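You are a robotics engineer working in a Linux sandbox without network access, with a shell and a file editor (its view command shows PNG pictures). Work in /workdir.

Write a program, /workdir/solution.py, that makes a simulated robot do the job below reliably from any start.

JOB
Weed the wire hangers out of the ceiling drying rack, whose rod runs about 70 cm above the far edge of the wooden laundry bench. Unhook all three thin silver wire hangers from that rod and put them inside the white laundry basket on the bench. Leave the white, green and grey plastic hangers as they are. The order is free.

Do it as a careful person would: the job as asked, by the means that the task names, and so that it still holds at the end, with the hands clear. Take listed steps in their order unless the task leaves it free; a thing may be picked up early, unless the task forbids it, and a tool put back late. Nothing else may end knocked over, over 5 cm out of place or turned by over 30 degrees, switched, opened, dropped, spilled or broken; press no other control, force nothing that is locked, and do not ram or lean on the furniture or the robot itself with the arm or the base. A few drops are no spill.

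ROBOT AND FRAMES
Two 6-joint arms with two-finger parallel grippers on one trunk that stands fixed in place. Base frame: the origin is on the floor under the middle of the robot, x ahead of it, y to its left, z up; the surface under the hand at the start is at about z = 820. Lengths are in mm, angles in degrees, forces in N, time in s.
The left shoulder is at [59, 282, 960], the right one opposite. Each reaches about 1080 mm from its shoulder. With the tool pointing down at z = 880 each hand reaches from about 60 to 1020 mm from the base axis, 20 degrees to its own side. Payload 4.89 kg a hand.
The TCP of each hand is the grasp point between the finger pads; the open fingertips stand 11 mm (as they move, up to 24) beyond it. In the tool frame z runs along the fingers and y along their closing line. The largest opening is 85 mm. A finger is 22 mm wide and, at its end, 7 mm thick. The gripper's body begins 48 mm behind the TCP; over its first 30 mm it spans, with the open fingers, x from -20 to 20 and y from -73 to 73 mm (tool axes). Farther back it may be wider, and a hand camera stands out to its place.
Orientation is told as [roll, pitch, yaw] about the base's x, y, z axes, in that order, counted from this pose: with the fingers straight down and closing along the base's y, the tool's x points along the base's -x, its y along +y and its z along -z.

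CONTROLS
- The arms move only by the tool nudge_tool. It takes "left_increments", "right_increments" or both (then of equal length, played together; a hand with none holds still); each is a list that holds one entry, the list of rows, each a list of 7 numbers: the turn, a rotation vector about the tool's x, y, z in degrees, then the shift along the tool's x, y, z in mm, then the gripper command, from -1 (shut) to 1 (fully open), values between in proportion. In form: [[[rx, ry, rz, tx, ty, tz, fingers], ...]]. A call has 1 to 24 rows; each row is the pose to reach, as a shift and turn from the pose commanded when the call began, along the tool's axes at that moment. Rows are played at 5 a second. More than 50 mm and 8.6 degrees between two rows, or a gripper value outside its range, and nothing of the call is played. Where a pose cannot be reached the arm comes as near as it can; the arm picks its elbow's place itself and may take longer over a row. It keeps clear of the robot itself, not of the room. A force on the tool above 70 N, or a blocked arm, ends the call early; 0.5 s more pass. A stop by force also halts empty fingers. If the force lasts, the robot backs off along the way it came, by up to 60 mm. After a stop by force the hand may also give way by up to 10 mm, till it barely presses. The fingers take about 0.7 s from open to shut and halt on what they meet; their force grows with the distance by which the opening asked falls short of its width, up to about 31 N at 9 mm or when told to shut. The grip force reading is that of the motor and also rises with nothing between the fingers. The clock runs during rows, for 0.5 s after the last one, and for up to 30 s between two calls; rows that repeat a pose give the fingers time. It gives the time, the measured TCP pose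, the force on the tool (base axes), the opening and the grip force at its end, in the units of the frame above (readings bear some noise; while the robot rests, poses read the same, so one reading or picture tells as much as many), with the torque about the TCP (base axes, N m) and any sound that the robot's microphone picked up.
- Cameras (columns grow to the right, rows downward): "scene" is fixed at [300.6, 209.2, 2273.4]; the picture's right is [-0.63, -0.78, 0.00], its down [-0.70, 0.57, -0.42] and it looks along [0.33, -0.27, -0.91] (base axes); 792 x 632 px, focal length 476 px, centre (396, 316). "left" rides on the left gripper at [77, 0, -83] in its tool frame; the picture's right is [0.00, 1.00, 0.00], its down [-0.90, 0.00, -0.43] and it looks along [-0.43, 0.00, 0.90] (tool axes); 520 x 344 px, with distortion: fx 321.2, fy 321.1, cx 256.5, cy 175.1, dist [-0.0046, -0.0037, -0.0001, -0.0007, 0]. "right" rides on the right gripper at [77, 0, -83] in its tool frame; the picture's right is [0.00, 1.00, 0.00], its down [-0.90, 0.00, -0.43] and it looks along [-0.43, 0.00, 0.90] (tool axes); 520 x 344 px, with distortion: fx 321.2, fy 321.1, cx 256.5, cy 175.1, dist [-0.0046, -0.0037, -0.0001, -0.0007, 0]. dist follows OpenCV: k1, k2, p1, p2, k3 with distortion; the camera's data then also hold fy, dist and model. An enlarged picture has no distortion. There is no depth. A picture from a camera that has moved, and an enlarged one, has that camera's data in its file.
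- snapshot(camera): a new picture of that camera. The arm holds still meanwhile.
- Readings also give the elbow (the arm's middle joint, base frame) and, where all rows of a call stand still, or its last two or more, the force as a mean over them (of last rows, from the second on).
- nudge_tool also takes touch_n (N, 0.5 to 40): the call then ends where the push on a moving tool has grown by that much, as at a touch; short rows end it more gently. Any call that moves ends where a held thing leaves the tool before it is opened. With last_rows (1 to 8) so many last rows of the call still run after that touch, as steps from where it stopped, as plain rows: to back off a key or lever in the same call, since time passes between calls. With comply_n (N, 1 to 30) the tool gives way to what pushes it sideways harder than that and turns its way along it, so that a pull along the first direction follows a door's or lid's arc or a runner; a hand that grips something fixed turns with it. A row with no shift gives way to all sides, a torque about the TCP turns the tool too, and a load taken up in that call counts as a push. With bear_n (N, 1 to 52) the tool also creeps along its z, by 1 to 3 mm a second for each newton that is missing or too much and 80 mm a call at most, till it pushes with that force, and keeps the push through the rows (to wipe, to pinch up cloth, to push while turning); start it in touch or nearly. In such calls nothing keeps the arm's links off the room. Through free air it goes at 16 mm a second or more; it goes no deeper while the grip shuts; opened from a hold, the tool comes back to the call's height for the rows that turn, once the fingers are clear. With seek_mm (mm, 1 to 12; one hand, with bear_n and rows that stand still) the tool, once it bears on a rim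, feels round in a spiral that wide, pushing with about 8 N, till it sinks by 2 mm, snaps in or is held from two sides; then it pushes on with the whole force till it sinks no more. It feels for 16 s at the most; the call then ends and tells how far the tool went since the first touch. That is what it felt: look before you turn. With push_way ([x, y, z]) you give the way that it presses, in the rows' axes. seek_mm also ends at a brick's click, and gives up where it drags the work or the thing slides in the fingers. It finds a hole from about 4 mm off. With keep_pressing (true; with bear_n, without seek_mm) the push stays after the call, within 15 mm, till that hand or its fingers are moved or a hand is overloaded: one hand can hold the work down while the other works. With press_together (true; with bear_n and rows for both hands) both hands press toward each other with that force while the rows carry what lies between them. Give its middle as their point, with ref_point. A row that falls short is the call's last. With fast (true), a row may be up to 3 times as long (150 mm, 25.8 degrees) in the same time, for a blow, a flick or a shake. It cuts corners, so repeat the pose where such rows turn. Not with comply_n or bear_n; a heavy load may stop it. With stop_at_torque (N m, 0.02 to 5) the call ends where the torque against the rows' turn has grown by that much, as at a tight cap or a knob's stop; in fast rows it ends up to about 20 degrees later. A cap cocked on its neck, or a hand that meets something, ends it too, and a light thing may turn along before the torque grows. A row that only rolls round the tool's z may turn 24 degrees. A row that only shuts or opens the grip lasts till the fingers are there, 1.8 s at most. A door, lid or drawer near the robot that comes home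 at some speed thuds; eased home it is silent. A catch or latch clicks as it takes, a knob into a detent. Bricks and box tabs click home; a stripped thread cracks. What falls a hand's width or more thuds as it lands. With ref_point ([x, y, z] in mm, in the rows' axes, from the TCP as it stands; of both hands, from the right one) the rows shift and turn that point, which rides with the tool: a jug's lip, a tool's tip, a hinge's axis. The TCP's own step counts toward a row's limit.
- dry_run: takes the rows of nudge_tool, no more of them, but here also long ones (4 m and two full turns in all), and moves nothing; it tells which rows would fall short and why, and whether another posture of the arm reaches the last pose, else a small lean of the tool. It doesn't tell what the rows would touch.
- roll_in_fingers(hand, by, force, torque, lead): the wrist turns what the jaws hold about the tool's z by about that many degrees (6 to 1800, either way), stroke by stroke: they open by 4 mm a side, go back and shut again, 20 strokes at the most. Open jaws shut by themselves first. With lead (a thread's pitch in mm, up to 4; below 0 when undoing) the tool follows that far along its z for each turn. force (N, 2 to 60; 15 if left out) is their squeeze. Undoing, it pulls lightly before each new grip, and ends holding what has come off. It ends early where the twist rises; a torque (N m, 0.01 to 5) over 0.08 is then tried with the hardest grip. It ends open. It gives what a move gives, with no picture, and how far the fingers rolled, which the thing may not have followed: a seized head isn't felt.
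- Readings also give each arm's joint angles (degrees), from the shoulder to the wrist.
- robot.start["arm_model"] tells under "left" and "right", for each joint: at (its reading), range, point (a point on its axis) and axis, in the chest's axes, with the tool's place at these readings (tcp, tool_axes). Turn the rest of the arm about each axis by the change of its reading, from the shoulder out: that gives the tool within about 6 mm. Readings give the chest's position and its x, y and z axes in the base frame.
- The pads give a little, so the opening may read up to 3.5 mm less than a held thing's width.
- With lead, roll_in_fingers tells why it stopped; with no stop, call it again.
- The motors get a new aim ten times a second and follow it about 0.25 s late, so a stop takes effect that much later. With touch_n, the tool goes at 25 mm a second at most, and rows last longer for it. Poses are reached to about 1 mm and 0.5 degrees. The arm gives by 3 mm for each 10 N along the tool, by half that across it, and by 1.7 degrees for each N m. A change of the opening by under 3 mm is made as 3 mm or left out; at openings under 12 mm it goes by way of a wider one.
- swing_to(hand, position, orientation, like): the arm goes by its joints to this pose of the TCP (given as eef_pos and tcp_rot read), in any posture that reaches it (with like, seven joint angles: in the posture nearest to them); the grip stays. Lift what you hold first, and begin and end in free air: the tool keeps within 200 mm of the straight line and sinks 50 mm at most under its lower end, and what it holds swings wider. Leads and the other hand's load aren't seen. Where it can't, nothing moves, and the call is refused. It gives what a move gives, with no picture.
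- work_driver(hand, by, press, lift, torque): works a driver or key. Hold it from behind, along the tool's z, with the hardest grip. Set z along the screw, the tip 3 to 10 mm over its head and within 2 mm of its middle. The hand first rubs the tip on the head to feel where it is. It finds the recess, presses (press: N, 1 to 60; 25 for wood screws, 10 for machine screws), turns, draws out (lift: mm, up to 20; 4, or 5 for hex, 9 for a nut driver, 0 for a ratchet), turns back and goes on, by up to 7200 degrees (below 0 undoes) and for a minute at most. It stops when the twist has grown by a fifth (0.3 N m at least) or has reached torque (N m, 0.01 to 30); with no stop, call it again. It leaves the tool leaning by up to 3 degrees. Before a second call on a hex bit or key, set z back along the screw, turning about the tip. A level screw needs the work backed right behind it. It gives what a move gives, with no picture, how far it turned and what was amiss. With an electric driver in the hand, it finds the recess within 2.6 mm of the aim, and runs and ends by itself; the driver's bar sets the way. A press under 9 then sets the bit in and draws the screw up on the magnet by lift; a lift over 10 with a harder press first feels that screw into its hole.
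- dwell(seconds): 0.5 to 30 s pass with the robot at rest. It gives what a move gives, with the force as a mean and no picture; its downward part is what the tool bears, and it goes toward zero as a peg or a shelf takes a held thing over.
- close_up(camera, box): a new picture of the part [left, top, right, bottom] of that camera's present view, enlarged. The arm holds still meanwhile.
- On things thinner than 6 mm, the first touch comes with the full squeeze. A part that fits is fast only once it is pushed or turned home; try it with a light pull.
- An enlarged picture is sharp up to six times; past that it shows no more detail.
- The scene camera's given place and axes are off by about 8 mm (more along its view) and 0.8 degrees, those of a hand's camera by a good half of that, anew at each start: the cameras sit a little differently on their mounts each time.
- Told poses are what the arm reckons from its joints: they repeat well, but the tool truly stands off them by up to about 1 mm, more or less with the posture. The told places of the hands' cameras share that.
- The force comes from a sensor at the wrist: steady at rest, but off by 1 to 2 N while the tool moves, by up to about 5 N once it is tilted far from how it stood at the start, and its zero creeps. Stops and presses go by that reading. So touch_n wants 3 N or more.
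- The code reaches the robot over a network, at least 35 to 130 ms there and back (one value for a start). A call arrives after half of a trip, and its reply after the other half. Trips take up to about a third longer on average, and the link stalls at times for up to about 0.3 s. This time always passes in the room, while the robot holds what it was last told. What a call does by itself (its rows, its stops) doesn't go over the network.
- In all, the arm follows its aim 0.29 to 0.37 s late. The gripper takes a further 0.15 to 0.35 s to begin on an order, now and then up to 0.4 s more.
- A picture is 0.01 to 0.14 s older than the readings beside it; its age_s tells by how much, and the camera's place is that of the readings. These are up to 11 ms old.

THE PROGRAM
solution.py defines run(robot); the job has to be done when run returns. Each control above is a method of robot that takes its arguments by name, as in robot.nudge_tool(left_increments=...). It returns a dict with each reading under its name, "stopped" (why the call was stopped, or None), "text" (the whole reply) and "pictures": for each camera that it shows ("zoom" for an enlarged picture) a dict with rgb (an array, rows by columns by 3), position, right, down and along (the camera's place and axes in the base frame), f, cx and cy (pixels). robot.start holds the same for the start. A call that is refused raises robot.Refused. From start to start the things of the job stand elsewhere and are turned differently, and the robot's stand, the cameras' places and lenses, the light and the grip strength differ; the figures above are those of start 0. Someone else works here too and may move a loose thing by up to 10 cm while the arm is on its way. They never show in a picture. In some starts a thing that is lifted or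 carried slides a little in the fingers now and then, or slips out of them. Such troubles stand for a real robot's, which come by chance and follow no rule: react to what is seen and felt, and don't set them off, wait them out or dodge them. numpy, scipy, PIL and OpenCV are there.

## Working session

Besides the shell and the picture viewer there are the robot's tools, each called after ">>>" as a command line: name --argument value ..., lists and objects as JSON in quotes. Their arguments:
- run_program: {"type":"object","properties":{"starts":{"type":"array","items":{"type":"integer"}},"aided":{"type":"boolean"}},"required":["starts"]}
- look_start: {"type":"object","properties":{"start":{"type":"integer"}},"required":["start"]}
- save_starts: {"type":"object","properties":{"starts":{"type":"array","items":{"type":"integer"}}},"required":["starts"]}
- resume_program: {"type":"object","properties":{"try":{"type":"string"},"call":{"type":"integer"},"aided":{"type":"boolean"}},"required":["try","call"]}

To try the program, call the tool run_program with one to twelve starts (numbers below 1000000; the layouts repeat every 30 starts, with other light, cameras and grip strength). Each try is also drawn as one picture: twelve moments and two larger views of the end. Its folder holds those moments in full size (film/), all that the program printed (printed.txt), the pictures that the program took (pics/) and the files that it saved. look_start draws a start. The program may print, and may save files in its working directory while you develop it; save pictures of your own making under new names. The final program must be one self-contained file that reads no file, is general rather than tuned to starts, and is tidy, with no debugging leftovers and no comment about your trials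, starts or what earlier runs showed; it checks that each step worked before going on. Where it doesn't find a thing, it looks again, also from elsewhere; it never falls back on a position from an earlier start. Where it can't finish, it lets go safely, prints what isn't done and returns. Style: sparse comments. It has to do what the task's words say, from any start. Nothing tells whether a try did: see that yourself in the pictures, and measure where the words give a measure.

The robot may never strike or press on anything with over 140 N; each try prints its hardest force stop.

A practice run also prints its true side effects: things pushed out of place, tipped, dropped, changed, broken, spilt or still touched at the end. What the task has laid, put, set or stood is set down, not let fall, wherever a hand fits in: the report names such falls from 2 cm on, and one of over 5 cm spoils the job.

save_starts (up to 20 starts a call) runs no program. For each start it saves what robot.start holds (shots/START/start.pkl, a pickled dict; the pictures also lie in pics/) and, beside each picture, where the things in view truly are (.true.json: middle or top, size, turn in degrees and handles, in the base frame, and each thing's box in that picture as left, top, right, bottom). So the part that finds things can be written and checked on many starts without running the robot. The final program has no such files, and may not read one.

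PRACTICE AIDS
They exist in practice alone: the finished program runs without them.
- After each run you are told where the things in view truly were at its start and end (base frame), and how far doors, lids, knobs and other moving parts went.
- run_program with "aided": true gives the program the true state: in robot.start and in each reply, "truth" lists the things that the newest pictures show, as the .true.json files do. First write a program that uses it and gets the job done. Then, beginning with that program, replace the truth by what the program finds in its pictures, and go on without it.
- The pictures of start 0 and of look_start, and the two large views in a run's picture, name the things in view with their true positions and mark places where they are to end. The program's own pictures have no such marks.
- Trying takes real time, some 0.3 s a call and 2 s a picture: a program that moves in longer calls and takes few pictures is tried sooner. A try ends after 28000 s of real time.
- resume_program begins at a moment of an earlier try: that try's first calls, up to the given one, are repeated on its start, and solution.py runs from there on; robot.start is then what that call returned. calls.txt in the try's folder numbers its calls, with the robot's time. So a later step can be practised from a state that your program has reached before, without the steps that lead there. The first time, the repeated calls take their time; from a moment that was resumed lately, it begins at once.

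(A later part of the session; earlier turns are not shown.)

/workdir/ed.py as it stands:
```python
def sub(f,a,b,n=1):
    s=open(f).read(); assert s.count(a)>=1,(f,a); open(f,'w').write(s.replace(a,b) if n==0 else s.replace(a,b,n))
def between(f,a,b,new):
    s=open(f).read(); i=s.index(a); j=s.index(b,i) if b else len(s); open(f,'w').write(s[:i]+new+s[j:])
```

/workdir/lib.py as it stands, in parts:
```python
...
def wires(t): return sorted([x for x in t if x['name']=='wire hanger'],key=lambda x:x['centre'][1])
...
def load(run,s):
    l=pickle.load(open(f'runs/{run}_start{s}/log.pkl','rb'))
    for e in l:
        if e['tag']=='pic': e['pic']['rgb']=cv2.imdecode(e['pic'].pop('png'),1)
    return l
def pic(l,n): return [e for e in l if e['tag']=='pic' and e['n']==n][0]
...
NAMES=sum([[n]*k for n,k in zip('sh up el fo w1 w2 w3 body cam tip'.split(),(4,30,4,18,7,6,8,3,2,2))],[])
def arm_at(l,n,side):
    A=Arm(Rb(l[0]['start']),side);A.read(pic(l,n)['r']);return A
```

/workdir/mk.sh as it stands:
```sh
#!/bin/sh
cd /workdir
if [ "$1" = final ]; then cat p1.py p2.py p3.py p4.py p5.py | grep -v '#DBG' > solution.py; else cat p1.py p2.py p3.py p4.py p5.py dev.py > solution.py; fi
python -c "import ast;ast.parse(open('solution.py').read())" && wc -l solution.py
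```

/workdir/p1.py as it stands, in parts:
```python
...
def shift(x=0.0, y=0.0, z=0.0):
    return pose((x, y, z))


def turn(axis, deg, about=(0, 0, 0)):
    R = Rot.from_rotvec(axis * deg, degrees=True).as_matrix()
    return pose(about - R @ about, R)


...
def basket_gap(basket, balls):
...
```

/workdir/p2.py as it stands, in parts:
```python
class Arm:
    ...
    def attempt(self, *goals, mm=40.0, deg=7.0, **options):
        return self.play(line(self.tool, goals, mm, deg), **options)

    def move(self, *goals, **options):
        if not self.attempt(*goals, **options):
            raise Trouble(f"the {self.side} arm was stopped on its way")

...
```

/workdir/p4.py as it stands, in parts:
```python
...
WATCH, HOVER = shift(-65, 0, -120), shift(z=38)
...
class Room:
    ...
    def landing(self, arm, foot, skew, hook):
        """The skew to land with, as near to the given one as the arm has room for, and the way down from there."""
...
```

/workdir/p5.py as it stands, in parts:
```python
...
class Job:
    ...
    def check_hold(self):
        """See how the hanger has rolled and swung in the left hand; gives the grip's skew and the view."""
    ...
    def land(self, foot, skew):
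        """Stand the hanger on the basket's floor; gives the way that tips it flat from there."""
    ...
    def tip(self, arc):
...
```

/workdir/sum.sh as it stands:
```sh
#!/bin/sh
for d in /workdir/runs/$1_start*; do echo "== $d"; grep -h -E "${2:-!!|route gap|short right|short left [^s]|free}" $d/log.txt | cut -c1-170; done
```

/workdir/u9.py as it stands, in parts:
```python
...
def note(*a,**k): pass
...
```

```bash
cd /workdir && timeout 550 python u10.py '028' | cut -c1-170; ./sum.sh 028 'down|flat|!!|short|basket check' | cut -c1-150
```

```text
028/41 h-1 skew*h  -2.9 twist*h  -0.0 w 53.3 52.9 sc 0.69 slant*h   2.0 out*h   3.6 end skew*h   7.3 twist*h   0.6 barroll  -6.3 ring [-1.7 -2.3  2.3]
028/25 h-1 skew*h  -1.6 twist*h   0.1 w 53.2 52.9 sc 0.60 slant*h   7.1 out*h  -3.5 end skew*h   8.1 twist*h -12.7 barroll   7.3 ring [-3.8  0.2  2.3]
028/28 h+1 skew*h  -1.4 twist*h   1.0 w 53.1 52.9 sc 0.58 slant*h   8.4 out*h  -1.5 end skew*h  13.2 twist*h -10.0 barroll  -6.0 ring [-3.2  0.6  0.7]
028/41 h+1 skew*h  -1.4 twist*h   0.4 w 53.3 53.3 sc 0.59 slant*h   2.2 out*h   4.9 end skew*h   8.0 twist*h   2.4 barroll   7.1 ring [-3.2  2.6 -0.2]
028/28 h+1 skew*h  -1.2 twist*h   3.1 w 53.1 52.9 sc 0.62 slant*h   6.7 out*h  -0.7 end skew*h  13.1 twist*h  -5.8 barroll  -2.8 ring [-3.7  0.4  0. ]
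028/41 h+1 skew*h  -0.8 twist*h   0.5 w 53.3 53.3 sc 0.63 slant*h   3.7 out*h   2.8 end skew*h   7.2 twist*h  -1.6 barroll   2.1 ring [-1.9  1.4  1. ]
028/25 h+1 skew*h  -0.8 twist*h   0.3 w 52.9 53.2 sc 0.71 slant*h   6.1 out*h  -0.8 end skew*h   8.0 twist*h  -7.4 barroll  -6.4 ring [-4.4  0.   3.5]
028/27 h-1 skew*h  -0.3 twist*h  -4.7 w 52.9 52.9 sc 0.56 slant*h   1.7 out*h   1.3 end skew*h  -0.6 twist*h  -2.0 barroll  -0.1 ring [-1.3 -0.3  0.3]
028/48 h+1 skew*h  -0.1 twist*h   0.3 w 53.0 53.0 sc 0.58 slant*h   5.2 out*h   0.1 end skew*h   8.0 twist*h  -4.6 barroll  -1.0 ring [ 0.7  1.3 -4.2]
028/27 h+1 skew*h   0.0 twist*h   7.2 w 52.9 52.9 sc 0.49 slant*h   4.3 out*h   0.5 end skew*h  13.0 twist*h   0.8 barroll   4.0 ring [-2.3  1.8 -3. ]
028/48 h-1 skew*h   0.2 twist*h  -0.1 w 53.0 53.0 sc 0.58 slant*h   2.3 out*h   1.3 end skew*h   4.4 twist*h  -0.0 barroll  -1.0 ring [-2.6 -0.6  1.9]
028/27 h+1 skew*h   0.3 twist*h   1.3 w 53.2 53.2 sc 0.59 slant*h   4.3 out*h   2.1 end skew*h   9.0 twist*h   0.2 barroll   2.5 ring [-1.9  1.5 -1.4]
028/48 h+1 skew*h   0.3 twist*h   0.2 w 53.0 53.0 sc 0.53 slant*h   1.3 out*h   2.5 end skew*h   4.2 twist*h   2.8 barroll   7.2 ring [-5.7  4.5  3.8]
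028/28 h-1 skew*h   0.4 twist*h  -2.9 w 52.9 52.9 sc 0.58 slant*h   3.3 out*h  -2.1 end skew*h   0.3 twist*h  -7.1 barroll   6.5 ring [ 0.5 -0.  -1. ]
028/29 h+1 skew*h   1.3 twist*h  -6.0 w 52.7 52.7 sc 0.60 slant*h   2.5 out*h  -2.1 end skew*h  -3.3 twist*h  -7.8 barroll  -6.3 ring [-0.4 -2.   1.7]
028/25 h+1 skew*h   2.0 twist*h  -0.6 w 53.2 53.7 sc 0.54 slant*h   4.1 out*h   1.3 end skew*h   5.5 twist*h  -0.4 barroll   1.2 ring [-3.9  0.4  4.7]
028/29 h+1 skew*h   2.2 twist*h  -0.1 w 53.0 53.0 sc 0.59 slant*h   4.9 out*h   1.1 end skew*h   7.0 twist*h  -1.0 barroll   2.1 ring [-0.9  0.8 -2.5]
028/29 h-1 skew*h   2.6 twist*h   9.0 w 52.4 52.4 sc 0.57 slant*h  10.8 out*h  -7.7 end skew*h  15.5 twist*h -14.3 barroll  11.8 ring [-5.   1.8 -6.1]
== /workdir/runs/028_start25
 43   95.6 basket check [53. 49. 15. 24.] err [0.8 4.9] 0.1
 45  103.0 short left stopped in row 15 (left hand): the force on the tool changed b 23 0 [-0.8, 0.4, 0.4]
 46  105.2 down 0 rise 3
 50  115.0 flat 29 53.2 [(88, [822.0, 872.0]), (0, [1299.0, 1519.0]), (0, [1299.0, 1519.0])]
 89  191.4 basket check [52. 48. 24. 16. 19. 20.] err [0.8 4.9] 0.1
 91  200.4 short left stopped in row 22 (left hand): the force on the tool changed b 10 0 [-1.0, 0.5, -0.4]
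 91  200.4 down 1 rise 0
 95  210.1 flat 28 52.9 [(90, [824.0, 828.0]), (86, [825.0, 863.0]), (0, [1299.0, 1519.0])]
135  290.6 basket check [52. 48. 15. 23. 18.] err [0.8 4.9] 0.1
137  297.7 short left stopped in row 13 (left hand): the force on the tool changed b 26 0 [-0.8, -0.3, 0.1]
138  300.1 down 1 rise 2
142  309.9 flat 29 53.7 [(90, [824.0, 828.0]), (90, [828.0, 832.0]), (85, [828.0, 857.0])]
== /workdir/runs/028_start27
 44  103.0 basket check [44. 40. 20. 22.] err [-3.8 -2.7] -0.1
 46  109.8 short left stopped in row 10 (left hand): the force on the tool changed b 33 0 [-0.3, -0.6, 0.3]
 47  113.0 down 2 rise 2
 51  122.6 flat 28 53.2 [(82, [823.0, 857.0]), (0, [1299.0, 1519.0]), (0, [1299.0, 1519.0])]
 92  211.8 basket check [45. 41. 21. 12. 25. 14.] err [-3.8 -2.6] -0.2
 94  217.7 short left stopped in row 7 (left hand): the force on the tool changed by 40 0 [-0.6, -0.6, 1.1]
 95  221.5 down -2 rise 3
 99  231.2 flat 28 52.9 [(90, [824.0, 828.0]), (84, [821.0, 862.0]), (0, [1299.0, 1519.0])]
141  323.2 basket check [44. 40. 22. 13. 16. 19.] err [-3.9 -3.3] -0.2
143  328.7 short left stopped in row 4 (left hand): the force on the tool changed by 43 0 [-0.5, -0.9, 0.6]
144  333.0 down 2 rise 3
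147  343.1 short left stopped in row 13 (left hand): the force on the tool changed b 4 0 [-0.3, -1.9, 0.9]
149  344.5 flat 32 52.9 [(90, [824.0, 828.0]), (90, [828.0, 832.0]), (83, [829.0, 865.0])]
== /workdir/runs/028_start28
 44  101.8 basket check [45. 41. 19. 21.] err [-1.4  3.3] -0.1
 46  110.2 short left stopped in row 18 (left hand): the force on the tool changed b 17 0 [0.2, 0.5, -0.7]
 46  110.2 down 2 rise 9
 50  120.0 flat 30 52.9 [(83, [821.0, 865.0]), (0, [1299.0, 1519.0]), (0, [1299.0, 1519.0])]
 91  209.1 basket check [44. 39. 18. 16. 16. 14.] err [-1.4  2.6] -0.2
 93  215.3 short left stopped in row 9 (left hand): the force on the tool changed by 34 1 [0.0, -0.5, -0.5]
 94  218.6 down -2 rise 4
 98  228.2 flat 28 52.9 [(90, [824.0, 828.0]), (90, [826.0, 874.0]), (0, [1299.0, 1519.0])]
140  320.6 basket check [45. 41. 20. 20. 17. 20.] err [-1.9  2.4] -0.1
142  326.9 short left stopped in row 9 (left hand): the force on the tool changed by 34 0 [0.4, 0.0, 0.5]
143  330.4 down 2 rise 3
147  340.0 flat 29 52.9 [(90, [824.0, 828.0]), (90, [828.0, 832.0]), (84, [828.0, 858.0])]
== /workdir/runs/028_start29
 44   99.4 basket check [37. 33. 16. 10. 13.] err [1.1 3. ] -0.3
 46  108.8 short left stopped in row 24 (left hand): the force on the tool changed b 5 0 [0.0, 0.8, 0.2]
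 46  108.8 down 2 rise -3
 50  118.5 flat 26 53.0 [(82, [823.0, 857.0]), (0, [1299.0, 1519.0]), (0, [1299.0, 1519.0])]
 91  205.6 basket check [38. 34. 17. 12. 22.] err [1.3 3.1] -0.3
 93  210.8 short left stopped in row 5 (left hand): the force on the tool changed by 42 1 [0.3, 0.6, -1.1]
 94  214.7 down -2 rise 4
 97  220.2 short left stopped in row 4 (left hand): the force on the tool changed by 110 17 [-0.2, 1.3, -0.5]
100  226.6 flat 28 52.4 [(90, [824.0, 828.0]), (81, [824.0, 868.0]), (0, [1299.0, 1519.0])]
142  316.6 basket check [36. 32. 17. 17. 22. 11.] err [0.9 2.5] -0.2
144  319.4 basket check [37. 33. 17. 15. 16.] err [0.9 2.5] -0.2
146  325.9 short left stopped in row 10 (left hand): the force on the tool changed b 30 0 [0.4, 1.0, -2.5]
147  328.8 down -1 rise 2
150  334.2 short left stopped in row 17 (left hand): the force on the tool changed b 19 0 [0.7, 1.8, -1.3]
150  334.2 down 3 rise 9
153  342.1 short left stopped in row 10 (left hand): the force on the tool changed b 49 8 [-0.7, 0.6, -0.9]
156  346.1 flat 31 52.7 [(90, [824.0, 828.0]), (90, [828.0, 832.0]), (85, [829.0, 862.0])]
== /workdir/runs/028_start41
 43   96.3 basket check [49. 45. 23. 29. 34.] err [1.5 0. ] 0.5
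 45  104.9 short left stopped in row 17 (left hand): the force on the tool changed b 18 0 [0.6, -0.3, 0.1]
 45  104.9 down -3 rise 10
 48  109.2 short left stopped in row 11 (left hand): the force on the tool changed b 32 0 [0.5, -0.5, -0.4]
 49  112.3 down 2 rise 2
 52  121.9 short left stopped in row 13 (left hand): the force on the tool changed b 9 1 [0.2, 0.4, -0.1]
 54  123.3 flat 37 53.3 [(81, [822.0, 867.0]), (0, [1299.0, 1519.0]), (0, [1299.0, 1519.0])]
 93  199.2 basket check [51. 47. 24. 27. 17.] err [1.5 0. ] 0.5
 95  208.6 short left stopped in row 23 (left hand): the force on the tool changed b 8 0 [0.9, 0.3, 1.2]
 95  208.6 down 1 rise 0
 98  218.8 short left stopped in row 13 (left hand): the force on the tool changed b 2 0 [-0.3, 0.0, -0.1]
100  220.2 flat 28 52.9 [(90, [824.0, 828.0]), (86, [825.0, 862.0]), (0, [1299.0, 1519.0])]
140  302.1 basket check [50. 46. 24. 31. 17.] err [1.5 0. ] 0.5
142  311.2 short left stopped in row 22 (left hand): the force on the tool changed b 9 0 [0.5, 0.4, 0.1]
142  311.2 down 0 rise 1
145  320.9 short left stopped in row 13 (left hand): the force on the tool changed b 4 0 [0.4, 0.4, 2.0]
147  322.3 flat 31 53.3 [(90, [824.0, 828.0]), (90, [828.0, 832.0]), (84, [828.0, 862.0])]
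== /workdir/runs/028_start48
 44  100.0 basket check [47. 43. 22. 26.] err [-0.8 -2.6] 0.5
 46  109.1 short left stopped in row 24 (left hand): the force on the tool changed b 6 1 [0.0, 0.7, 1.1]
 46  109.1 down 1 rise -2
 50  119.5 flat 26 53.0 [(82, [823.0, 858.0]), (0, [1299.0, 1519.0]), (0, [1299.0, 1519.0])]
 91  211.2 basket check [47. 43. 21.] err [-0.2 -1.6] -0.6
 93  219.3 short left stopped in row 20 (left hand): the force on the tool changed b 12 1 [-0.1, 0.3, 1.6]
 93  219.3 down -2 rise 2
 97  228.9 flat 28 53.0 [(90, [824.0, 828.0]), (87, [822.0, 873.0]), (0, [1299.0, 1519.0])]
139  325.2 basket check [47. 43. 23. 26.] err [-0.8 -1.9] -0.5
141  334.3 short left stopped in row 24 (left hand): the force on the tool changed b 6 0 [-0.6, 0.4, 2.3]
141  334.3 down 0 rise -3
144  344.2 short left stopped in row 13 (left hand): the force on the tool changed b 4 1 [-1.3, -1.0, 0.2]
146  345.6 flat 30 53.0 [(90, [824.0, 828.0]), (90, [828.0, 832.0]), (84, [827.0, 866.0])]
```

```bash
cd /workdir && cat lib.py | head -40; cat > u11.py <<'E'
from lib import *
import sys
for s in sys.argv[2:]:
    l=load(sys.argv[1],s);last=None
    print('==',s)
    for e in l:
        if e['tag']=='pic' and e['truth']:
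            b=[x for x in e['truth'] if 'laundry' in x['name']]
            if b:
                c=(tuple(b[0]['centre'][:2]),b[0]['yaw'])
                if c!=last: print(e['n'],e['cam'],c, 'prev n',pn if last else None)
                last=c;pn=e['n']
E
python u11.py 028 29 27 28; cut -c1-190 runs/028_start29/log.txt | sed -n '20,75p'
```

```text
from dat import *
import time
exec(''.join(open(f).read() for f in ('p1.py','p2.py','p3.py','p4.py')))
def note(*a,**k): print('   ',*a)
def draw(v,items,z=2,box=None):
    im=cv2.resize(np.clip(v.rgb*min(2,130/v.rgb.mean()),0,255).astype('u1'),None,fx=z,fy=z,interpolation=cv2.INTER_CUBIC)
    for (sh,T),c in zip(items,[(255,0,0),(0,255,0),(255,255,0),(0,255,255)]*5):
        for p in v.project(apply(T,sh.points))[0]:
            if abs(p).max()<3000: cv2.circle(im,tuple(np.round((p+.5)*z-.5).astype(int).tolist()),1,c,-1)
    return im if box is None else im[box[1]*z:box[3]*z,box[0]*z:box[2]*z]
class Rb:
    def __init__(s,st): s.start=st
def mount_of(l,side): return Arm(Rb(l[0]['start']),side).mount
def wires(t): return sorted([x for x in t if x['name']=='wire hanger'],key=lambda x:x['centre'][1])
def err(H,t):
    c=apply(H,[(0,0,83)])[0];w=wires(t)
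    if not w: return None
    x=min(w,key=lambda x:np.linalg.norm(x['centre']-c));return (x['centre']-c)@H[:3,:3]
def load(run,s):
    l=pickle.load(open(f'runs/{run}_start{s}/log.pkl','rb'))
    for e in l:
        if e['tag']=='pic': e['pic']['rgb']=cv2.imdecode(e['pic'].pop('png'),1)
    return l
def pic(l,n): return [e for e in l if e['tag']=='pic' and e['n']==n][0]
def tbasket(l):
    b=[x for x in l[0]['start']['truth'] if 'laundry' in x['name']][0];return shift(*b['centre'][:2])@turn(Z,b['yaw'])
NAMES=sum([[n]*k for n,k in zip('sh up el fo w1 w2 w3 body cam tip'.split(),(4,30,4,18,7,6,8,3,2,2))],[])
def arm_at(l,n,side):
    A=Arm(Rb(l[0]['start']),side);A.read(pic(l,n)['r']);return A
== 29
2 right ((380.0, -182.0), -90.0) prev n None
95 left ((381.0, -182.0), -90.0) prev n 91
100 left ((381.0, -198.0), -90.0) prev n 95
156 left ((382.0, -199.0), -90.0) prev n 151
== 27
2 right ((380.0, -182.0), -90.0) prev n None
145 left ((384.0, -191.0), -90.0) prev n 141
149 left ((383.0, -182.0), -90.0) prev n 145
== 28
2 right ((380.0, -182.0), -90.0) prev n None
144 left ((381.0, -184.0), -90.0) prev n 140
 46  108.8 short left stopped in row 24 (left hand): the force on the tool changed b 5 0 [0.0, 0.8, 0.2]
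 46  108.8 down 2 rise -3
 47  108.8 hold 53.0 0.61 [ 0.5 -2.2 -0.1 -0.2  0.7  0.8] err [-1.  -0.7  1.2] -0.3 8 [823.0, 1042.0]
 50  118.5 flat 26 53.0 [(82, [823.0, 857.0]), (0, [1299.0, 1519.0]), (0, [1299.0, 1519.0])]
 54  124.1 free 0.71 err [ 4.6 -5.2 -3.1] 0.1 90 [824.0, 828.0]
 62  139.3 rod [ 940.5 1500.7] [(-39, 0.56), (-109, 0.55), (-72, 0.22), (1, 0.24), (-32, 0.17), (-74, 0.29), (-39, 0.27), (-134, 0.2)]
 62  139.3 neck 2.19 err [ 1.1 -1.4  3. ] -0.3 0 [1299.0, 1519.0]
 62  139.3 neck -2.09 err [-0.6 -1.4  3.1] -0.2 0 [1299.0, 1519.0]
 62  139.3 lay [-1. -0.] [  46.7   25.8    0.    12.    82.   -14.     0.  -133.4]
 62  139.3 meeting [ 430.   80. 1215.   45.   12.   -0.] 28 [ 13.6  -2.1   0.   61.2  68.8  70.7 152.2]
 62  139.3 swivel 86.55065101607653 0
 65  152.3 pre 0.59 err [-0.5 -1.   2.7] -0.0 0 [1299.0, 1519.0]
 69  159.6 grip 4.1 err [0.1 0.3 2.7] -0.0 0 [1299.0, 1519.0]
 71  168.7 retreat [22, 22, -99, -99, 22]
 72  171.5 route gap right 2.639272445368375 -8.895434389806496
 77  178.1 meet 0.57 83 [  0.9   4.5   0.   -2.4  -0.6 -14.8] err [-0.4 -0.1  4.4] -0.0 16 [1122.0, 1448.0]
 81  181.7 near err [-0.4 -0.7  3.5] 0.0 16 [1122.0, 1448.0]
 87  191.7 hold 53.0 0.55 [ 0.  -1.5 -0.  -0.1  0.1 -0.1] err [ 0.2 -1.   1.6] 0.1 16 [1121.0, 1446.0]
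 87  191.7 carry 46 57
 91  205.6 hold 52.4 0.5 [  0.6 -10.2  -2.8  -0.4  -0.1  -0. ] err [-1.8  0.  -2.5] 0.3 3 [1142.0, 1381.0]
 91  205.6 basket check [38. 34. 17. 12. 22.] err [1.3 3.1] -0.3
 91  205.6 landing [(23, -2, 82), (17, 0, 82)]
 93  210.8 short left stopped in row 5 (left hand): the force on the tool changed by 42 1 [0.3, 0.6, -1.1]
 94  214.7 down -2 rise 4
 95  214.7 hold 52.4 0.52 [ 2.3  2.6 -9.   0.9  2.1  1.7] err [ 0.7 -0.3 -0.7] -0.8 6 [822.0, 1053.0]
 97  220.2 short left stopped in row 4 (left hand): the force on the tool changed by 110 17 [-0.2, 1.3, -0.5]
100  226.6 flat 28 52.4 [(90, [824.0, 828.0]), (81, [824.0, 868.0]), (0, [1299.0, 1519.0])]
104  232.2 free 0.63 err [ 3.6 -2.9  0.8] 0.1 90 [828.0, 832.0]
112  246.1 rod [ 939.7 1500. ] [(-39, 0.55), (1, 0.22), (-22, 0.18), (40, 0.17), (-75, 0.18), (69, 0.22), (28, 0.27), (82, 0.26)]
112  246.1 neck 2.15 err [ 1.1 -1.6  2.8] -0.2 0 [1299.0, 1519.0]
112  246.1 lay [-1. -0.] [  46.7   25.8    0.    12.    82.   -14.     0.  -133.3]
112  246.1 meeting [ 430.   80. 1215.   45.   12.   -0.] 28 [ 13.6  -2.1   0.   61.2  68.8  70.7 152.2]
112  246.1 swivel 22.292733372530122 0
115  259.3 pre 0.62 err [ 1.1 -1.4  2.6] 0.3 0 [1299.0, 1519.0]
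119  265.8 grip 4.1 err [ 0.8 -0.4  2.6] 0.3 0 [1299.0, 1519.0]
122  279.6 retreat [22, -99, -99, -99, 22]
123  282.5 route gap right 3.459069768696585 -8.406262681032445
128  288.9 meet 0.49 86 [  1.2  14.2   0.1 -11.5   1.2 -46.4] err [-2.4 -0.1  2.8] -0.3 25 [1062.0, 1439.0]
132  292.7 near err [ 0.3 -0.5  2.3] -0.5 25 [1062.0, 1439.0]
138  302.9 hold 53.0 0.52 [ 0.4  3.6  0.5 -0.5 -1.6  0.9] err [ 5.7 -0.   0.1] -1.2 25 [1060.0, 1438.0]
138  302.9 carry 26 56
142  316.6 hold 52.7 0.47 [ 0.5  6.4  0.5 -0.3 -1.7  1.4] err [ 5.7 -0.6 -1. ] -1.0 15 [1106.0, 1428.0]
142  316.6 basket check [36. 32. 17. 17. 22. 11.] err [0.9 2.5] -0.2
142  316.6 lay [-1. -0.] [  46.7   23.9    0.    12.    82.   -14.     0.  -132.5]
142  316.6 carry 67 3
144  319.4 hold 52.7 0.47 [ 0.1  1.1 -0.5 -0.1 -1.2  2.1] err [-2.1  0.3 -2. ] 0.4 15 [1104.0, 1427.0]
144  319.4 basket check [37. 33. 17. 15. 16.] err [0.9 2.5] -0.2
144  319.4 landing [(39, -1, 82), (39, 0, 82)]
146  325.9 short left stopped in row 10 (left hand): the force on the tool changed b 30 0 [0.4, 1.0, -2.5]
147  328.8 down -1 rise 2
148  328.8 hold 52.7 0.48 [ 2.9 -2.5 -6.1 -0.4 -3.6  2.7] err [-7.   0.1 -2.9] -0.4 6 [823.0, 1045.0]
148  328.8 landing [(33, 3, 82), (39, 0, 82)]
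150  334.2 short left stopped in row 17 (left hand): the force on the tool changed b 19 0 [0.7, 1.8, -1.3]
150  334.2 down 3 rise 9
151  334.2 hold 52.7 0.55 [ 1.9 -1.3 -6.  -0.4 -3.1  1.2] err [-3.6  0.3 -1.3] -0.1 7 [821.0, 1064.0]
153  342.1 short left stopped in row 10 (left hand): the force on the tool changed b 49 8 [-0.7, 0.6, -0.9]
```

```bash
cd /workdir && cat > u12.py <<'E'
from lib import *
import sys
from PIL import Image
ims=[]
for s,ns in ((29,(91,95,100)),(27,(141,145,149))):
    l=load('028',s)
    ims.append(np.hstack([pic(l,n)['pic']['rgb'] for n in ns]))
    for n in ns:
        A=arm_at(l,n,'left');t=pic(l,n)['truth']
        b=[x for x in t if 'laundry' in x['name']][0];B=shift(*b['centre'][:2])@turn(Z,b['yaw'])
        balls=A.kin.balls(A.q);g=[basket_gap(B,balls[i:i+1]) for i in range(len(balls))]
        print(s,n,A.tool[:3,3].round(),A.q,NAMES[int(np.argmin(g))],round(min(g)),b['centre'],b['tilt'],[(x['centre'],x['yaw']) for x in wires(t) if x['centre'][0]<800])
Image.fromarray(np.vstack(ims)).save('o.png')
E
python u12.py; grep -n -E '^ *(9[2-9]|100)' runs/028_start29/calls.txt | cut -c1-200
```

```text
29 91 [ 450. -138. 1347.] [  45.5   19.5    0.    43.7   84.2   95.  -133. ] up 247 [380.0, -182.0, 955.0] 0 [([358.0, -186.0, 826.0], 90.0), ([450.0, -143.0, 1261.0], -92.0)]
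29 95 [ 454. -183. 1020.] [  53.5   27.4    0.    81.3  123.1  112.3 -128.9] cam 64 [381.0, -182.0, 955.0] 0 [([359.0, -201.0, 827.0], 89.0), ([461.0, -182.0, 937.0], -99.0)]
29 100 [ 283. -186.  852.] [  53.2   31.8    0.    92.6  117.5   78.1 -124.2] fo 14 [381.0, -198.0, 955.0] 0 [([355.0, -216.0, 826.0], 87.0), ([360.0, -207.0, 846.0], -106.0)]
27 141 [ 456. -132. 1346.] [  44.7   19.4    0.    44.    84.    94.7 -134. ] up 246 [380.0, -182.0, 955.0] 0 [([355.0, -178.0, 826.0], 92.0), ([366.0, -169.0, 830.0], -81.0), ([454.0, -163.0, 1262.0], 96.0)]
27 145 [ 464. -180. 1019.] [  51.7   26.2    0.    84.1  128.3  109.1 -131.7] cam 57 [384.0, -191.0, 955.0] 0 [([359.0, -186.0, 826.0], 92.0), ([471.0, -180.0, 935.0], 97.0), ([370.0, -178.0, 830.0], -82.0)]
27 149 [ 294. -178.  856.] [  51.7   35.3    0.    84.9  104.    77.2 -137.1] fo 38 [383.0, -182.0, 955.0] 0 [([358.0, -178.0, 826.0], 93.0), ([365.0, -169.0, 830.0], -82.0), ([370.0, -167.0, 847.0], 98.0)]
92:92 209.2 s nudge_tool
93:93 210.8 s nudge_tool
94:94 214.7 s nudge_tool
95:95 214.8 s snapshot
96:96 218.2 s nudge_tool
97:97 220.2 s nudge_tool
98:98 221.6 s dwell
99:99 226.6 s nudge_tool
100:100 226.7 s snapshot
```

View /workdir/o.png

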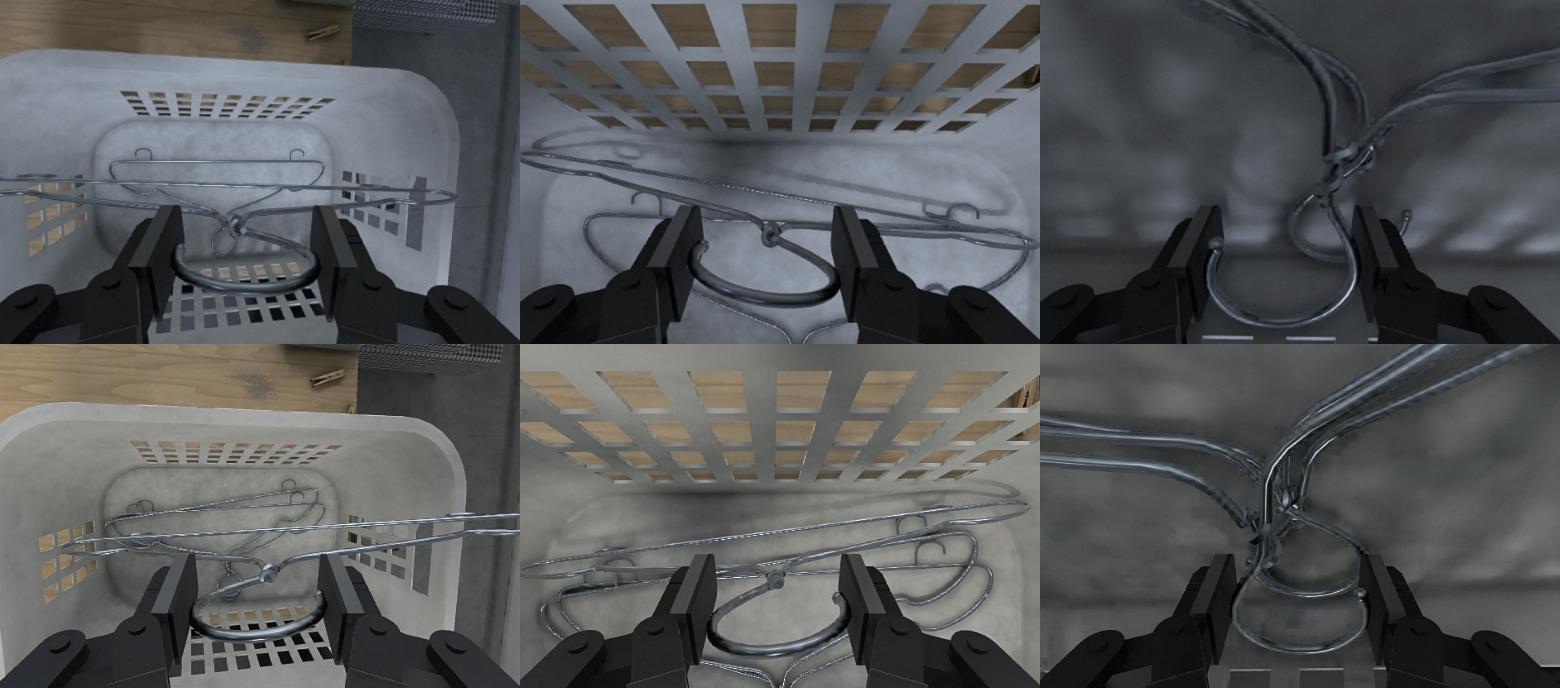

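```bash
cd /workdir && python - <<'E'
from ed import *
between('p5.py',"    def land(self","    def tip(self",'''    def land(self, foot, skew):
        """Stand the hanger on the basket's floor and square the grip; gives the way that tips it flat from there."""
        arm = self.taker
        for _ in range(3):
            skew, arc = self.room.landing(arm, foot, skew, self.hook)
            arm.move(HOVER @ arc[0], mm=30, deg=5)
            arm.attempt(shift(z=-12) @ arc[0], mm=2, touch_n=3)
            if arm.tool[2, 3] > arc[0][2, 3] + 12:
                arm.attempt(arc[0], mm=2, touch_n=10)
            rise = arm.tool[2, 3] - arc[0][2, 3]
            note("down", round(skew), "rise", round(rise))  #DBG
            before, skew = skew, self.check_hold()[0]
            if abs(skew - before) < 3.5:
                break
        if not -2 < skew * self.hook < 7:
            arc = self.room.landing(arm, foot, 4 * self.hook, self.hook)[1]
            arm.attempt(shift(z=rise) @ arc[0], deg=1.5)
            note("squared", round(self.check_hold()[0] * self.hook, 1))  #DBG
        return [shift(z=rise * (1 - 0.6 * k / 24)) @ T for k, T in enumerate(arc)]

''')
E
./mk.sh
```

```text
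1013 solution.py
```

>>> run_program --starts '[25,27,28,41,48,29]' --aided true

```text
start 25: the program ran to its end; ended at 325 s after 151 calls; force stops 0; side effects: none; picture: runs/029_start25/film.png
truly, at the start (base frame, mm): wire hanger middle [940.0, -197.0, 1409.0], turned 4.0 degrees; laundry basket middle [380.0, -111.0, 955.0], turned -90.0 degrees; wire hanger middle [940.0, -110.0, 1409.0], turned 163.0 degrees; wire hanger middle [940.0, -41.0, 1409.0], turned -17.0 degrees; clothes peg middle [692.0, -312.0, 825.0], turned -70.0 degrees; peg jaw middle [700.0, -314.0, 825.0], turned to -0.0 degrees (shut 0.0, open 16.0)
truly, at the end (base frame, mm): wire hanger middle [407.0, -120.0, 826.0], turned -88.0 degrees; laundry basket middle [380.0, -111.0, 955.0], turned -90.0 degrees; wire hanger middle [402.0, -116.0, 830.0], turned 91.0 degrees; wire hanger middle [391.0, -118.0, 834.0], turned -88.0 degrees
truly, parts that move: peg jaw turns from 0 (shut) to 16 (open) degrees: -0 at the start, -0 to -0 on the way, -0 at the end; right rack extension slides from -190 (shut) to 120 (open) mm: 0 at the start, 0 to 0 on the way, 0 at the end; sock clip turns from 0 (shut) to 30 (open) degrees: -0 at the start, -0 to -0 on the way, -0 at the end; sock clip turns from 0 (shut) to 30 (open) degrees: -0 at the start, -0 to -0 on the way, -0 at the end; sock clip turns from 0 (shut) to 30 (open) degrees: -0 at the start, -0 to -0 on the way, -0 at the end; peg jaw turns from 0 (shut) to 16 (open) degrees: -0 at the start, -0 to -0 on the way, -0 at the end; peg jaw turns from 0 (shut) to 16 (open) degrees: -0 at the start, -0 to -0 on the way, -0 at the end; peg jaw turns from 0 (shut) to 16 (open) degrees: -0 at the start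, -0 to -0 on the way, -0 at the end
Done: 3 of 3 wire hangers were laid in the basket.

start 27: the program ran to its end; ended at 358 s after 154 calls; force stops 0; side effects: none; picture: runs/029_start27/film.png
truly, at the start (base frame, mm): wire hanger middle [940.0, -197.0, 1409.0], turned 4.0 degrees; laundry basket middle [380.0, -182.0, 955.0], turned -90.0 degrees; wire hanger middle [940.0, -110.0, 1409.0], turned 163.0 degrees; wire hanger middle [940.0, -41.0, 1409.0], turned -17.0 degrees; peg jaw middle [615.0, -424.0, 825.0], turned to -0.0 degrees (shut 0.0, open 16.0); clothes peg middle [609.0, -430.0, 825.0], turned -15.0 degrees
truly, at the end (base frame, mm): wire hanger middle [355.0, -172.0, 826.0], turned 94.0 degrees; laundry basket middle [380.0, -182.0, 955.0], turned -90.0 degrees; wire hanger middle [360.0, -180.0, 830.0], turned -88.0 degrees; wire hanger middle [368.0, -176.0, 834.0], turned 92.0 degrees
truly, parts that move: peg jaw turns from 0 (shut) to 16 (open) degrees: -0 at the start, -0 to -0 on the way, -0 at the end; right rack extension slides from -190 (shut) to 120 (open) mm: 0 at the start, 0 to 0 on the way, 0 at the end; peg jaw turns from 0 (shut) to 16 (open) degrees: -0 at the start, -0 to -0 on the way, -0 at the end; peg jaw turns from 0 (shut) to 16 (open) degrees: -0 at the start, -0 to -0 on the way, -0 at the end; peg jaw turns from 0 (shut) to 16 (open) degrees: -0 at the start, -0 to -0 on the way, -0 at the end; peg jaw turns from 0 (shut) to 16 (open) degrees: -0 at the start, -0 to -0 on the way, -0 at the end; peg jaw turns from 0 (shut) to 16 (open) degrees: -0 at the start, -0 to -0 on the way, -0 at the end; peg jaw turns from 0 (shut) to 16 (open) degrees: -0 at the start, -0 to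 -0 on the way, -0 at the end
Done: 3 of 3 wire hangers were laid in the basket.

start 28: the program ran to its end; ended at 353 s after 156 calls; force stops 0; side effects: none; picture: runs/029_start28/film.png
truly, at the start (base frame, mm): wire hanger middle [940.0, -197.0, 1409.0], turned 4.0 degrees; laundry basket middle [380.0, -182.0, 955.0], turned -90.0 degrees; wire hanger middle [940.0, -110.0, 1409.0], turned 163.0 degrees; wire hanger middle [940.0, -41.0, 1409.0], turned -17.0 degrees
truly, at the end (base frame, mm): wire hanger middle [356.0, -182.0, 826.0], turned 92.0 degrees; laundry basket middle [380.0, -182.0, 955.0], turned -90.0 degrees; wire hanger middle [362.0, -185.0, 830.0], turned -91.0 degrees; wire hanger middle [372.0, -188.0, 834.0], turned 88.0 degrees
truly, parts that move: right rack extension slides from -190 (shut) to 120 (open) mm: 0 at the start, 0 to 0 on the way, 0 at the end; sock clip turns from 0 (shut) to 30 (open) degrees: -0 at the start, -0 to -0 on the way, -0 at the end; sock clip turns from 0 (shut) to 30 (open) degrees: -0 at the start, -0 to -0 on the way, -0 at the end; sock clip turns from 0 (shut) to 30 (open) degrees: -0 at the start, -0 to -0 on the way, -0 at the end; peg jaw turns from 0 (shut) to 16 (open) degrees: -0 at the start, -0 to -0 on the way, -0 at the end; peg jaw turns from 0 (shut) to 16 (open) degrees: -0 at the start, -0 to -0 on the way, -0 at the end; peg jaw turns from 0 (shut) to 16 (open) degrees: -0 at the start, -0 to -0 on the way, -0 at the end; peg jaw turns from 0 (shut) to 16 (open) degrees: -0 at the start, -0 to -0 on the way, -0 at the end
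Done: 3 of 3 wire hangers were laid in the basket.

start 41: the program ran to its end; ended at 339 s after 161 calls; force stops 0; side effects: none; picture: runs/029_start41/film.png
truly, at the start (base frame, mm): wire hanger middle [940.0, -397.0, 1409.0], turned 4.0 degrees; laundry basket middle [407.0, -162.0, 955.0], turned 74.0 degrees; wire hanger middle [940.0, -311.0, 1409.0], turned 163.0 degrees; wire hanger middle [940.0, -241.0, 1409.0], turned -17.0 degrees; plastic hanger middle [592.0, 415.0, 823.0], turned -90.0 degrees; plastic hanger middle [940.0, 289.0, 1410.0], turned 3.0 degrees; sponge middle [300.0, 300.0, 836.0]
truly, at the end (base frame, mm): wire hanger middle [434.0, -165.0, 826.0], turned -107.0 degrees; laundry basket middle [407.0, -160.0, 955.0], turned 74.0 degrees; wire hanger middle [432.0, -155.0, 830.0], turned 64.0 degrees; wire hanger middle [415.0, -162.0, 834.0], turned -106.0 degrees
truly, parts that move: right rack extension slides from -190 (shut) to 120 (open) mm: 0 at the start, 0 to 0 on the way, 0 at the end; peg jaw turns from 0 (shut) to 16 (open) degrees: -0 at the start, -0 to -0 on the way, -0 at the end; peg jaw turns from 0 (shut) to 16 (open) degrees: -0 at the start, -0 to -0 on the way, -0 at the end; peg jaw turns from 0 (shut) to 16 (open) degrees: -0 at the start, -0 to -0 on the way, -0 at the end; peg jaw turns from 0 (shut) to 16 (open) degrees: -0 at the start, -0 to -0 on the way, -0 at the end; peg jaw turns from 0 (shut) to 16 (open) degrees: -0 at the start, -0 to -0 on the way, -0 at the end; peg jaw turns from 0 (shut) to 16 (open) degrees: -0 at the start, -0 to -0 on the way, -0 at the end; drying rack slides from 0 (shut) to 850 (open) mm: -0 at the start, -0 to -0 on the way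, -0 at the end
Done: 3 of 3 wire hangers were laid in the basket.

start 48: the program ran to its end; ended at 367 s after 160 calls; force stops 0; side effects: none; picture: runs/029_start48/film.png
truly, at the start (base frame, mm): wire hanger middle [940.0, -197.0, 1409.0], turned 4.0 degrees; laundry basket middle [352.0, -234.0, 955.0], turned 88.0 degrees; wire hanger middle [940.0, -110.0, 1409.0], turned 163.0 degrees; wire hanger middle [940.0, -41.0, 1409.0], turned -17.0 degrees; peg jaw middle [615.0, -431.0, 825.0], turned to -0.0 degrees (shut 0.0, open 16.0); clothes peg middle [609.0, -437.0, 825.0], turned -15.0 degrees
truly, at the end (base frame, mm): wire hanger middle [325.0, -227.0, 826.0], turned 87.0 degrees; laundry basket middle [352.0, -234.0, 955.0], turned 87.0 degrees; wire hanger middle [337.0, -239.0, 830.0], turned -96.0 degrees; wire hanger middle [343.0, -245.0, 834.0], turned 76.0 degrees
truly, parts that move: peg jaw turns from 0 (shut) to 16 (open) degrees: -0 at the start, -0 to -0 on the way, -0 at the end; right rack extension slides from -190 (shut) to 120 (open) mm: 0 at the start, 0 to 0 on the way, 0 at the end; sock clip turns from 0 (shut) to 30 (open) degrees: -0 at the start, -0 to -0 on the way, -0 at the end; sock clip turns from 0 (shut) to 30 (open) degrees: -0 at the start, -0 to -0 on the way, -0 at the end; sock clip turns from 0 (shut) to 30 (open) degrees: -0 at the start, -0 to -0 on the way, -0 at the end; peg jaw turns from 0 (shut) to 16 (open) degrees: -0 at the start, -0 to -0 on the way, -0 at the end; peg jaw turns from 0 (shut) to 16 (open) degrees: -0 at the start, -0 to -0 on the way, -0 at the end; peg jaw turns from 0 (shut) to 16 (open) degrees: -0 at the start, -0 to -0 on the way, -0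 at the end
Done: 3 of 3 wire hangers were laid in the basket.

start 29: the program ran to its end; ended at 342 s after 154 calls; force stops 0; side effects: none; picture: runs/029_start29/film.png
truly, at the start (base frame, mm): wire hanger middle [940.0, -197.0, 1409.0], turned 4.0 degrees; laundry basket middle [380.0, -182.0, 955.0], turned -90.0 degrees; wire hanger middle [940.0, -110.0, 1409.0], turned 163.0 degrees; wire hanger middle [940.0, -41.0, 1409.0], turned -17.0 degrees
truly, at the end (base frame, mm): wire hanger middle [354.0, -187.0, 826.0], turned 90.0 degrees; laundry basket middle [380.0, -182.0, 955.0], turned -90.0 degrees; wire hanger middle [356.0, -184.0, 830.0], turned -86.0 degrees; wire hanger middle [366.0, -176.0, 834.0], turned 96.0 degrees
truly, parts that move: right rack extension slides from -190 (shut) to 120 (open) mm: 0 at the start, 0 to 0 on the way, 0 at the end; sock clip turns from 0 (shut) to 30 (open) degrees: -0 at the start, -0 to -0 on the way, -0 at the end; peg jaw turns from 0 (shut) to 16 (open) degrees: -0 at the start, -0 to -0 on the way, -0 at the end; peg jaw turns from 0 (shut) to 16 (open) degrees: -0 at the start, -0 to -0 on the way, -0 at the end; peg jaw turns from 0 (shut) to 16 (open) degrees: -0 at the start, -0 to -0 on the way, -0 at the end; peg jaw turns from 0 (shut) to 16 (open) degrees: -0 at the start, -0 to -0 on the way, -0 at the end; peg jaw turns from 0 (shut) to 16 (open) degrees: -0 at the start, -0 to -0 on the way, -0 at the end; peg jaw turns from 0 (shut) to 16 (open) degrees: -0 at the start, -0 to -0 on the way, -0 at the end
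Done: 3 of 3 wire hangers were laid in the basket.
```

```bash
cd /workdir && timeout 550 python u10.py '029' | cut -c1-170; ./sum.sh 029 'down|flat|!!|squared' | cut -c1-150; python u11.py 029 25 27 28 29 41 48
```

```text
029/25 h-1 skew*h  -3.9 twist*h   0.8 w 52.9 53.2 sc 0.57 slant*h   4.6 out*h  -0.6 end skew*h   7.5 twist*h  -8.5 barroll   7.1 ring [-2.9 -0.1  1.5]
029/28 h+1 skew*h  -3.0 twist*h  -0.3 w 53.1 53.1 sc 0.59 slant*h   1.7 out*h   1.8 end skew*h   5.5 twist*h  -1.5 barroll  -0.6 ring [-1.1  1.3 -0.7]
029/48 h+1 skew*h  -2.8 twist*h  -4.6 w 52.7 52.4 sc 0.55 slant*h   0.6 out*h  -1.0 end skew*h  -3.0 twist*h  -6.6 barroll  -6.6 ring [ 3.5 -1.9 -1.9]
029/25 h+1 skew*h  -2.2 twist*h   1.5 w 52.9 53.2 sc 0.58 slant*h   3.2 out*h   1.3 end skew*h   7.6 twist*h  -2.9 barroll  -1.3 ring [-5.1 -0.2  1.6]
029/48 h-1 skew*h  -2.0 twist*h   2.3 w 53.0 53.0 sc 0.56 slant*h   5.8 out*h  -1.9 end skew*h   9.0 twist*h  -8.9 barroll   6.5 ring [-3.3  0.8 -1.1]
029/48 h+1 skew*h  -1.9 twist*h  -0.1 w 52.7 52.7 sc 0.60 slant*h   6.6 out*h  -1.0 end skew*h   9.7 twist*h  -8.9 barroll  -4.2 ring [-1.6  0.7  0.1]
029/27 h+1 skew*h  -1.6 twist*h   0.9 w 52.9 52.9 sc 0.54 slant*h   6.4 out*h  -0.4 end skew*h  11.0 twist*h  -6.8 barroll  -2.4 ring [-4.5  1.   2.9]
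029/41 h+1 skew*h  -0.5 twist*h   0.0 w 53.3 53.3 sc 0.53 slant*h   3.6 out*h   4.4 end skew*h   8.7 twist*h   1.3 barroll   6.0 ring [-4.6  1.3  2.5]
029/41 h-1 skew*h  -0.5 twist*h   6.9 w 52.9 52.5 sc 0.61 slant*h   7.1 out*h  -3.6 end skew*h  12.3 twist*h  -9.8 barroll   6.8 ring [-3.6  0.3 -3.3]
029/28 h-1 skew*h   0.3 twist*h   0.5 w 53.1 53.1 sc 0.60 slant*h   4.8 out*h  -2.3 end skew*h   4.9 twist*h  -7.1 barroll   6.1 ring [-0.5  1.1 -3.3]
029/28 h+1 skew*h   0.5 twist*h  -0.5 w 52.9 52.9 sc 0.59 slant*h   7.5 out*h  -1.2 end skew*h  10.1 twist*h  -7.8 barroll  -5.2 ring [-2.   0.7  1.4]
029/27 h-1 skew*h   0.7 twist*h   0.6 w 53.2 53.2 sc 0.57 slant*h   3.6 out*h   0.8 end skew*h   6.0 twist*h  -1.3 barroll   0.2 ring [-1.6 -0.6 -0.9]
029/25 h+1 skew*h   1.1 twist*h  -0.2 w 53.2 53.2 sc 0.67 slant*h   4.5 out*h   1.3 end skew*h   6.4 twist*h  -1.6 barroll   0.1 ring [-3.6  0.5  1.6]
029/41 h+1 skew*h   1.3 twist*h   1.7 w 53.3 53.3 sc 0.62 slant*h   7.0 out*h  -1.3 end skew*h   8.9 twist*h  -6.7 barroll  -4.8 ring [-5.6 -0.3  1.4]
029/29 h+1 skew*h   2.0 twist*h   4.8 w 53.0 53.0 sc 0.55 slant*h   4.2 out*h   3.4 end skew*h  12.1 twist*h   5.9 barroll   7.7 ring [-1.5  2.4 -1. ]
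029/27 h+1 skew*h   2.2 twist*h   2.6 w 53.2 53.2 sc 0.58 slant*h   7.7 out*h  -1.1 end skew*h  11.7 twist*h  -5.1 barroll  -3.3 ring [-3.9  0.5 -0. ]
029/29 h+1 skew*h   2.7 twist*h  -0.8 w 53.0 53.0 sc 0.58 slant*h   6.3 out*h   0.2 end skew*h   7.4 twist*h  -3.2 barroll   0.3 ring [-1.7  0.6  1.1]
029/29 h-1 skew*h   3.1 twist*h  -1.3 w 53.0 53.0 sc 0.59 slant*h   4.6 out*h   2.4 end skew*h   6.2 twist*h   1.4 barroll  -3.1 ring [-0.1 -1.2 -1.6]
== /workdir/runs/029_start25
 45  102.7 down 2 rise 3
 49  112.4 flat 28 53.2 [(83, [822.0, 862.0]), (0, [1299.0, 1519.0]), (0, [1299.0, 1519.0])]
 90  195.3 down 2 rise 12
 93  197.6 squared -3.9
 96  207.4 flat 32 53.2 [(90, [824.0, 828.0]), (83, [824.0, 865.0]), (0, [1299.0, 1519.0])]
138  299.0 down -2 rise 11
141  305.7 down -8 rise 10
144  308.7 squared -2.2
147  318.5 flat 31 53.2 [(90, [824.0, 828.0]), (89, [827.0, 836.0]), (83, [827.0, 861.0])]
== /workdir/runs/029_start27
 46  113.2 down -5 rise 5
 49  115.8 squared 2.2
 52  125.5 flat 29 53.2 [(82, [823.0, 858.0]), (0, [1299.0, 1519.0]), (0, [1299.0, 1519.0])]
 95  224.3 down 9 rise 4
 98  227.3 squared 0.7
101  237.1 flat 28 53.2 [(90, [824.0, 828.0]), (82, [823.0, 860.0]), (0, [1299.0, 1519.0])]
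145  340.3 down 0 rise 6
150  351.8 flat 31 52.9 [(90, [824.0, 828.0]), (90, [828.0, 832.0]), (85, [827.0, 865.0])]
== /workdir/runs/029_start28
 46  108.9 down 2 rise 10
 50  118.6 flat 32 52.9 [(86, [821.0, 874.0]), (0, [1299.0, 1519.0]), (0, [1299.0, 1519.0])]
 93  213.5 down 4 rise 9
 96  219.6 down 8 rise 2
 99  222.4 squared 0.3
102  232.0 flat 28 53.1 [(90, [824.0, 828.0]), (82, [824.0, 860.0]), (0, [1299.0, 1519.0])]
146  334.3 down -7 rise 2
149  336.9 squared -3.0
152  346.5 flat 28 53.1 [(90, [824.0, 828.0]), (90, [828.0, 832.0]), (84, [828.0, 858.0])]
== /workdir/runs/029_start29
 47  108.2 down 1 rise 1
 51  117.6 flat 27 53.0 [(83, [823.0, 855.0]), (0, [1299.0, 1519.0]), (0, [1299.0, 1519.0])]
 94  211.4 down 4 rise 0
 97  213.6 squared 3.1
100  223.1 flat 27 53.0 [(90, [824.0, 828.0]), (82, [824.0, 859.0]), (0, [1299.0, 1519.0])]
144  323.8 down -7 rise 2
147  326.4 squared 2.0
150  335.9 flat 29 53.0 [(90, [824.0, 828.0]), (90, [828.0, 832.0]), (83, [828.0, 860.0])]
== /workdir/runs/029_start41
 45  101.5 down -5 rise 6
 48  104.1 squared 1.3
 51  113.8 flat 29 53.3 [(82, [823.0, 859.0]), (0, [1299.0, 1519.0]), (0, [1299.0, 1519.0])]
 93  197.8 down 2 rise 19
 96  203.8 down 8 rise 8
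 99  206.6 squared -0.5
104  219.0 flat 30 52.5 [(90, [824.0, 828.0]), (81, [823.0, 863.0]), (0, [1299.0, 1519.0])]
152  321.4 down 0 rise 1
157  332.6 flat 30 53.3 [(90, [824.0, 828.0]), (90, [828.0, 832.0]), (84, [829.0, 857.0])]
== /workdir/runs/029_start48
 46  107.7 down 0 rise 6
 50  117.2 flat 30 52.7 [(86, [822.0, 873.0]), (0, [1299.0, 1519.0]), (0, [1299.0, 1519.0])]
 93  217.2 down 3 rise 11
 96  224.2 down 8 rise 4
 99  227.1 squared -2.0
102  236.7 flat 29 53.0 [(90, [824.0, 828.0]), (82, [823.0, 863.0]), (0, [1299.0, 1519.0])]
146  341.3 down -4 rise 8
149  347.2 down -7 rise 3
152  349.8 squared -2.7
156  360.9 flat 30 52.4 [(90, [824.0, 828.0]), (90, [828.0, 832.0]), (84, [827.0, 866.0])]
== 25
2 right ((380.0, -111.0), -90.0) prev n None
== 27
2 right ((380.0, -182.0), -90.0) prev n None
== 28
2 right ((380.0, -182.0), -90.0) prev n None
== 29
2 right ((380.0, -182.0), -90.0) prev n None
== 41
2 right ((407.0, -162.0), 74.0) prev n None
104 left ((407.0, -160.0), 74.0) prev n 99
== 48
2 right ((352.0, -234.0), 88.0) prev n None
97 left ((352.0, -234.0), 87.0) prev n 94
99 left ((352.0, -234.0), 88.0) prev n 97
102 left ((352.0, -234.0), 87.0) prev n 99
```

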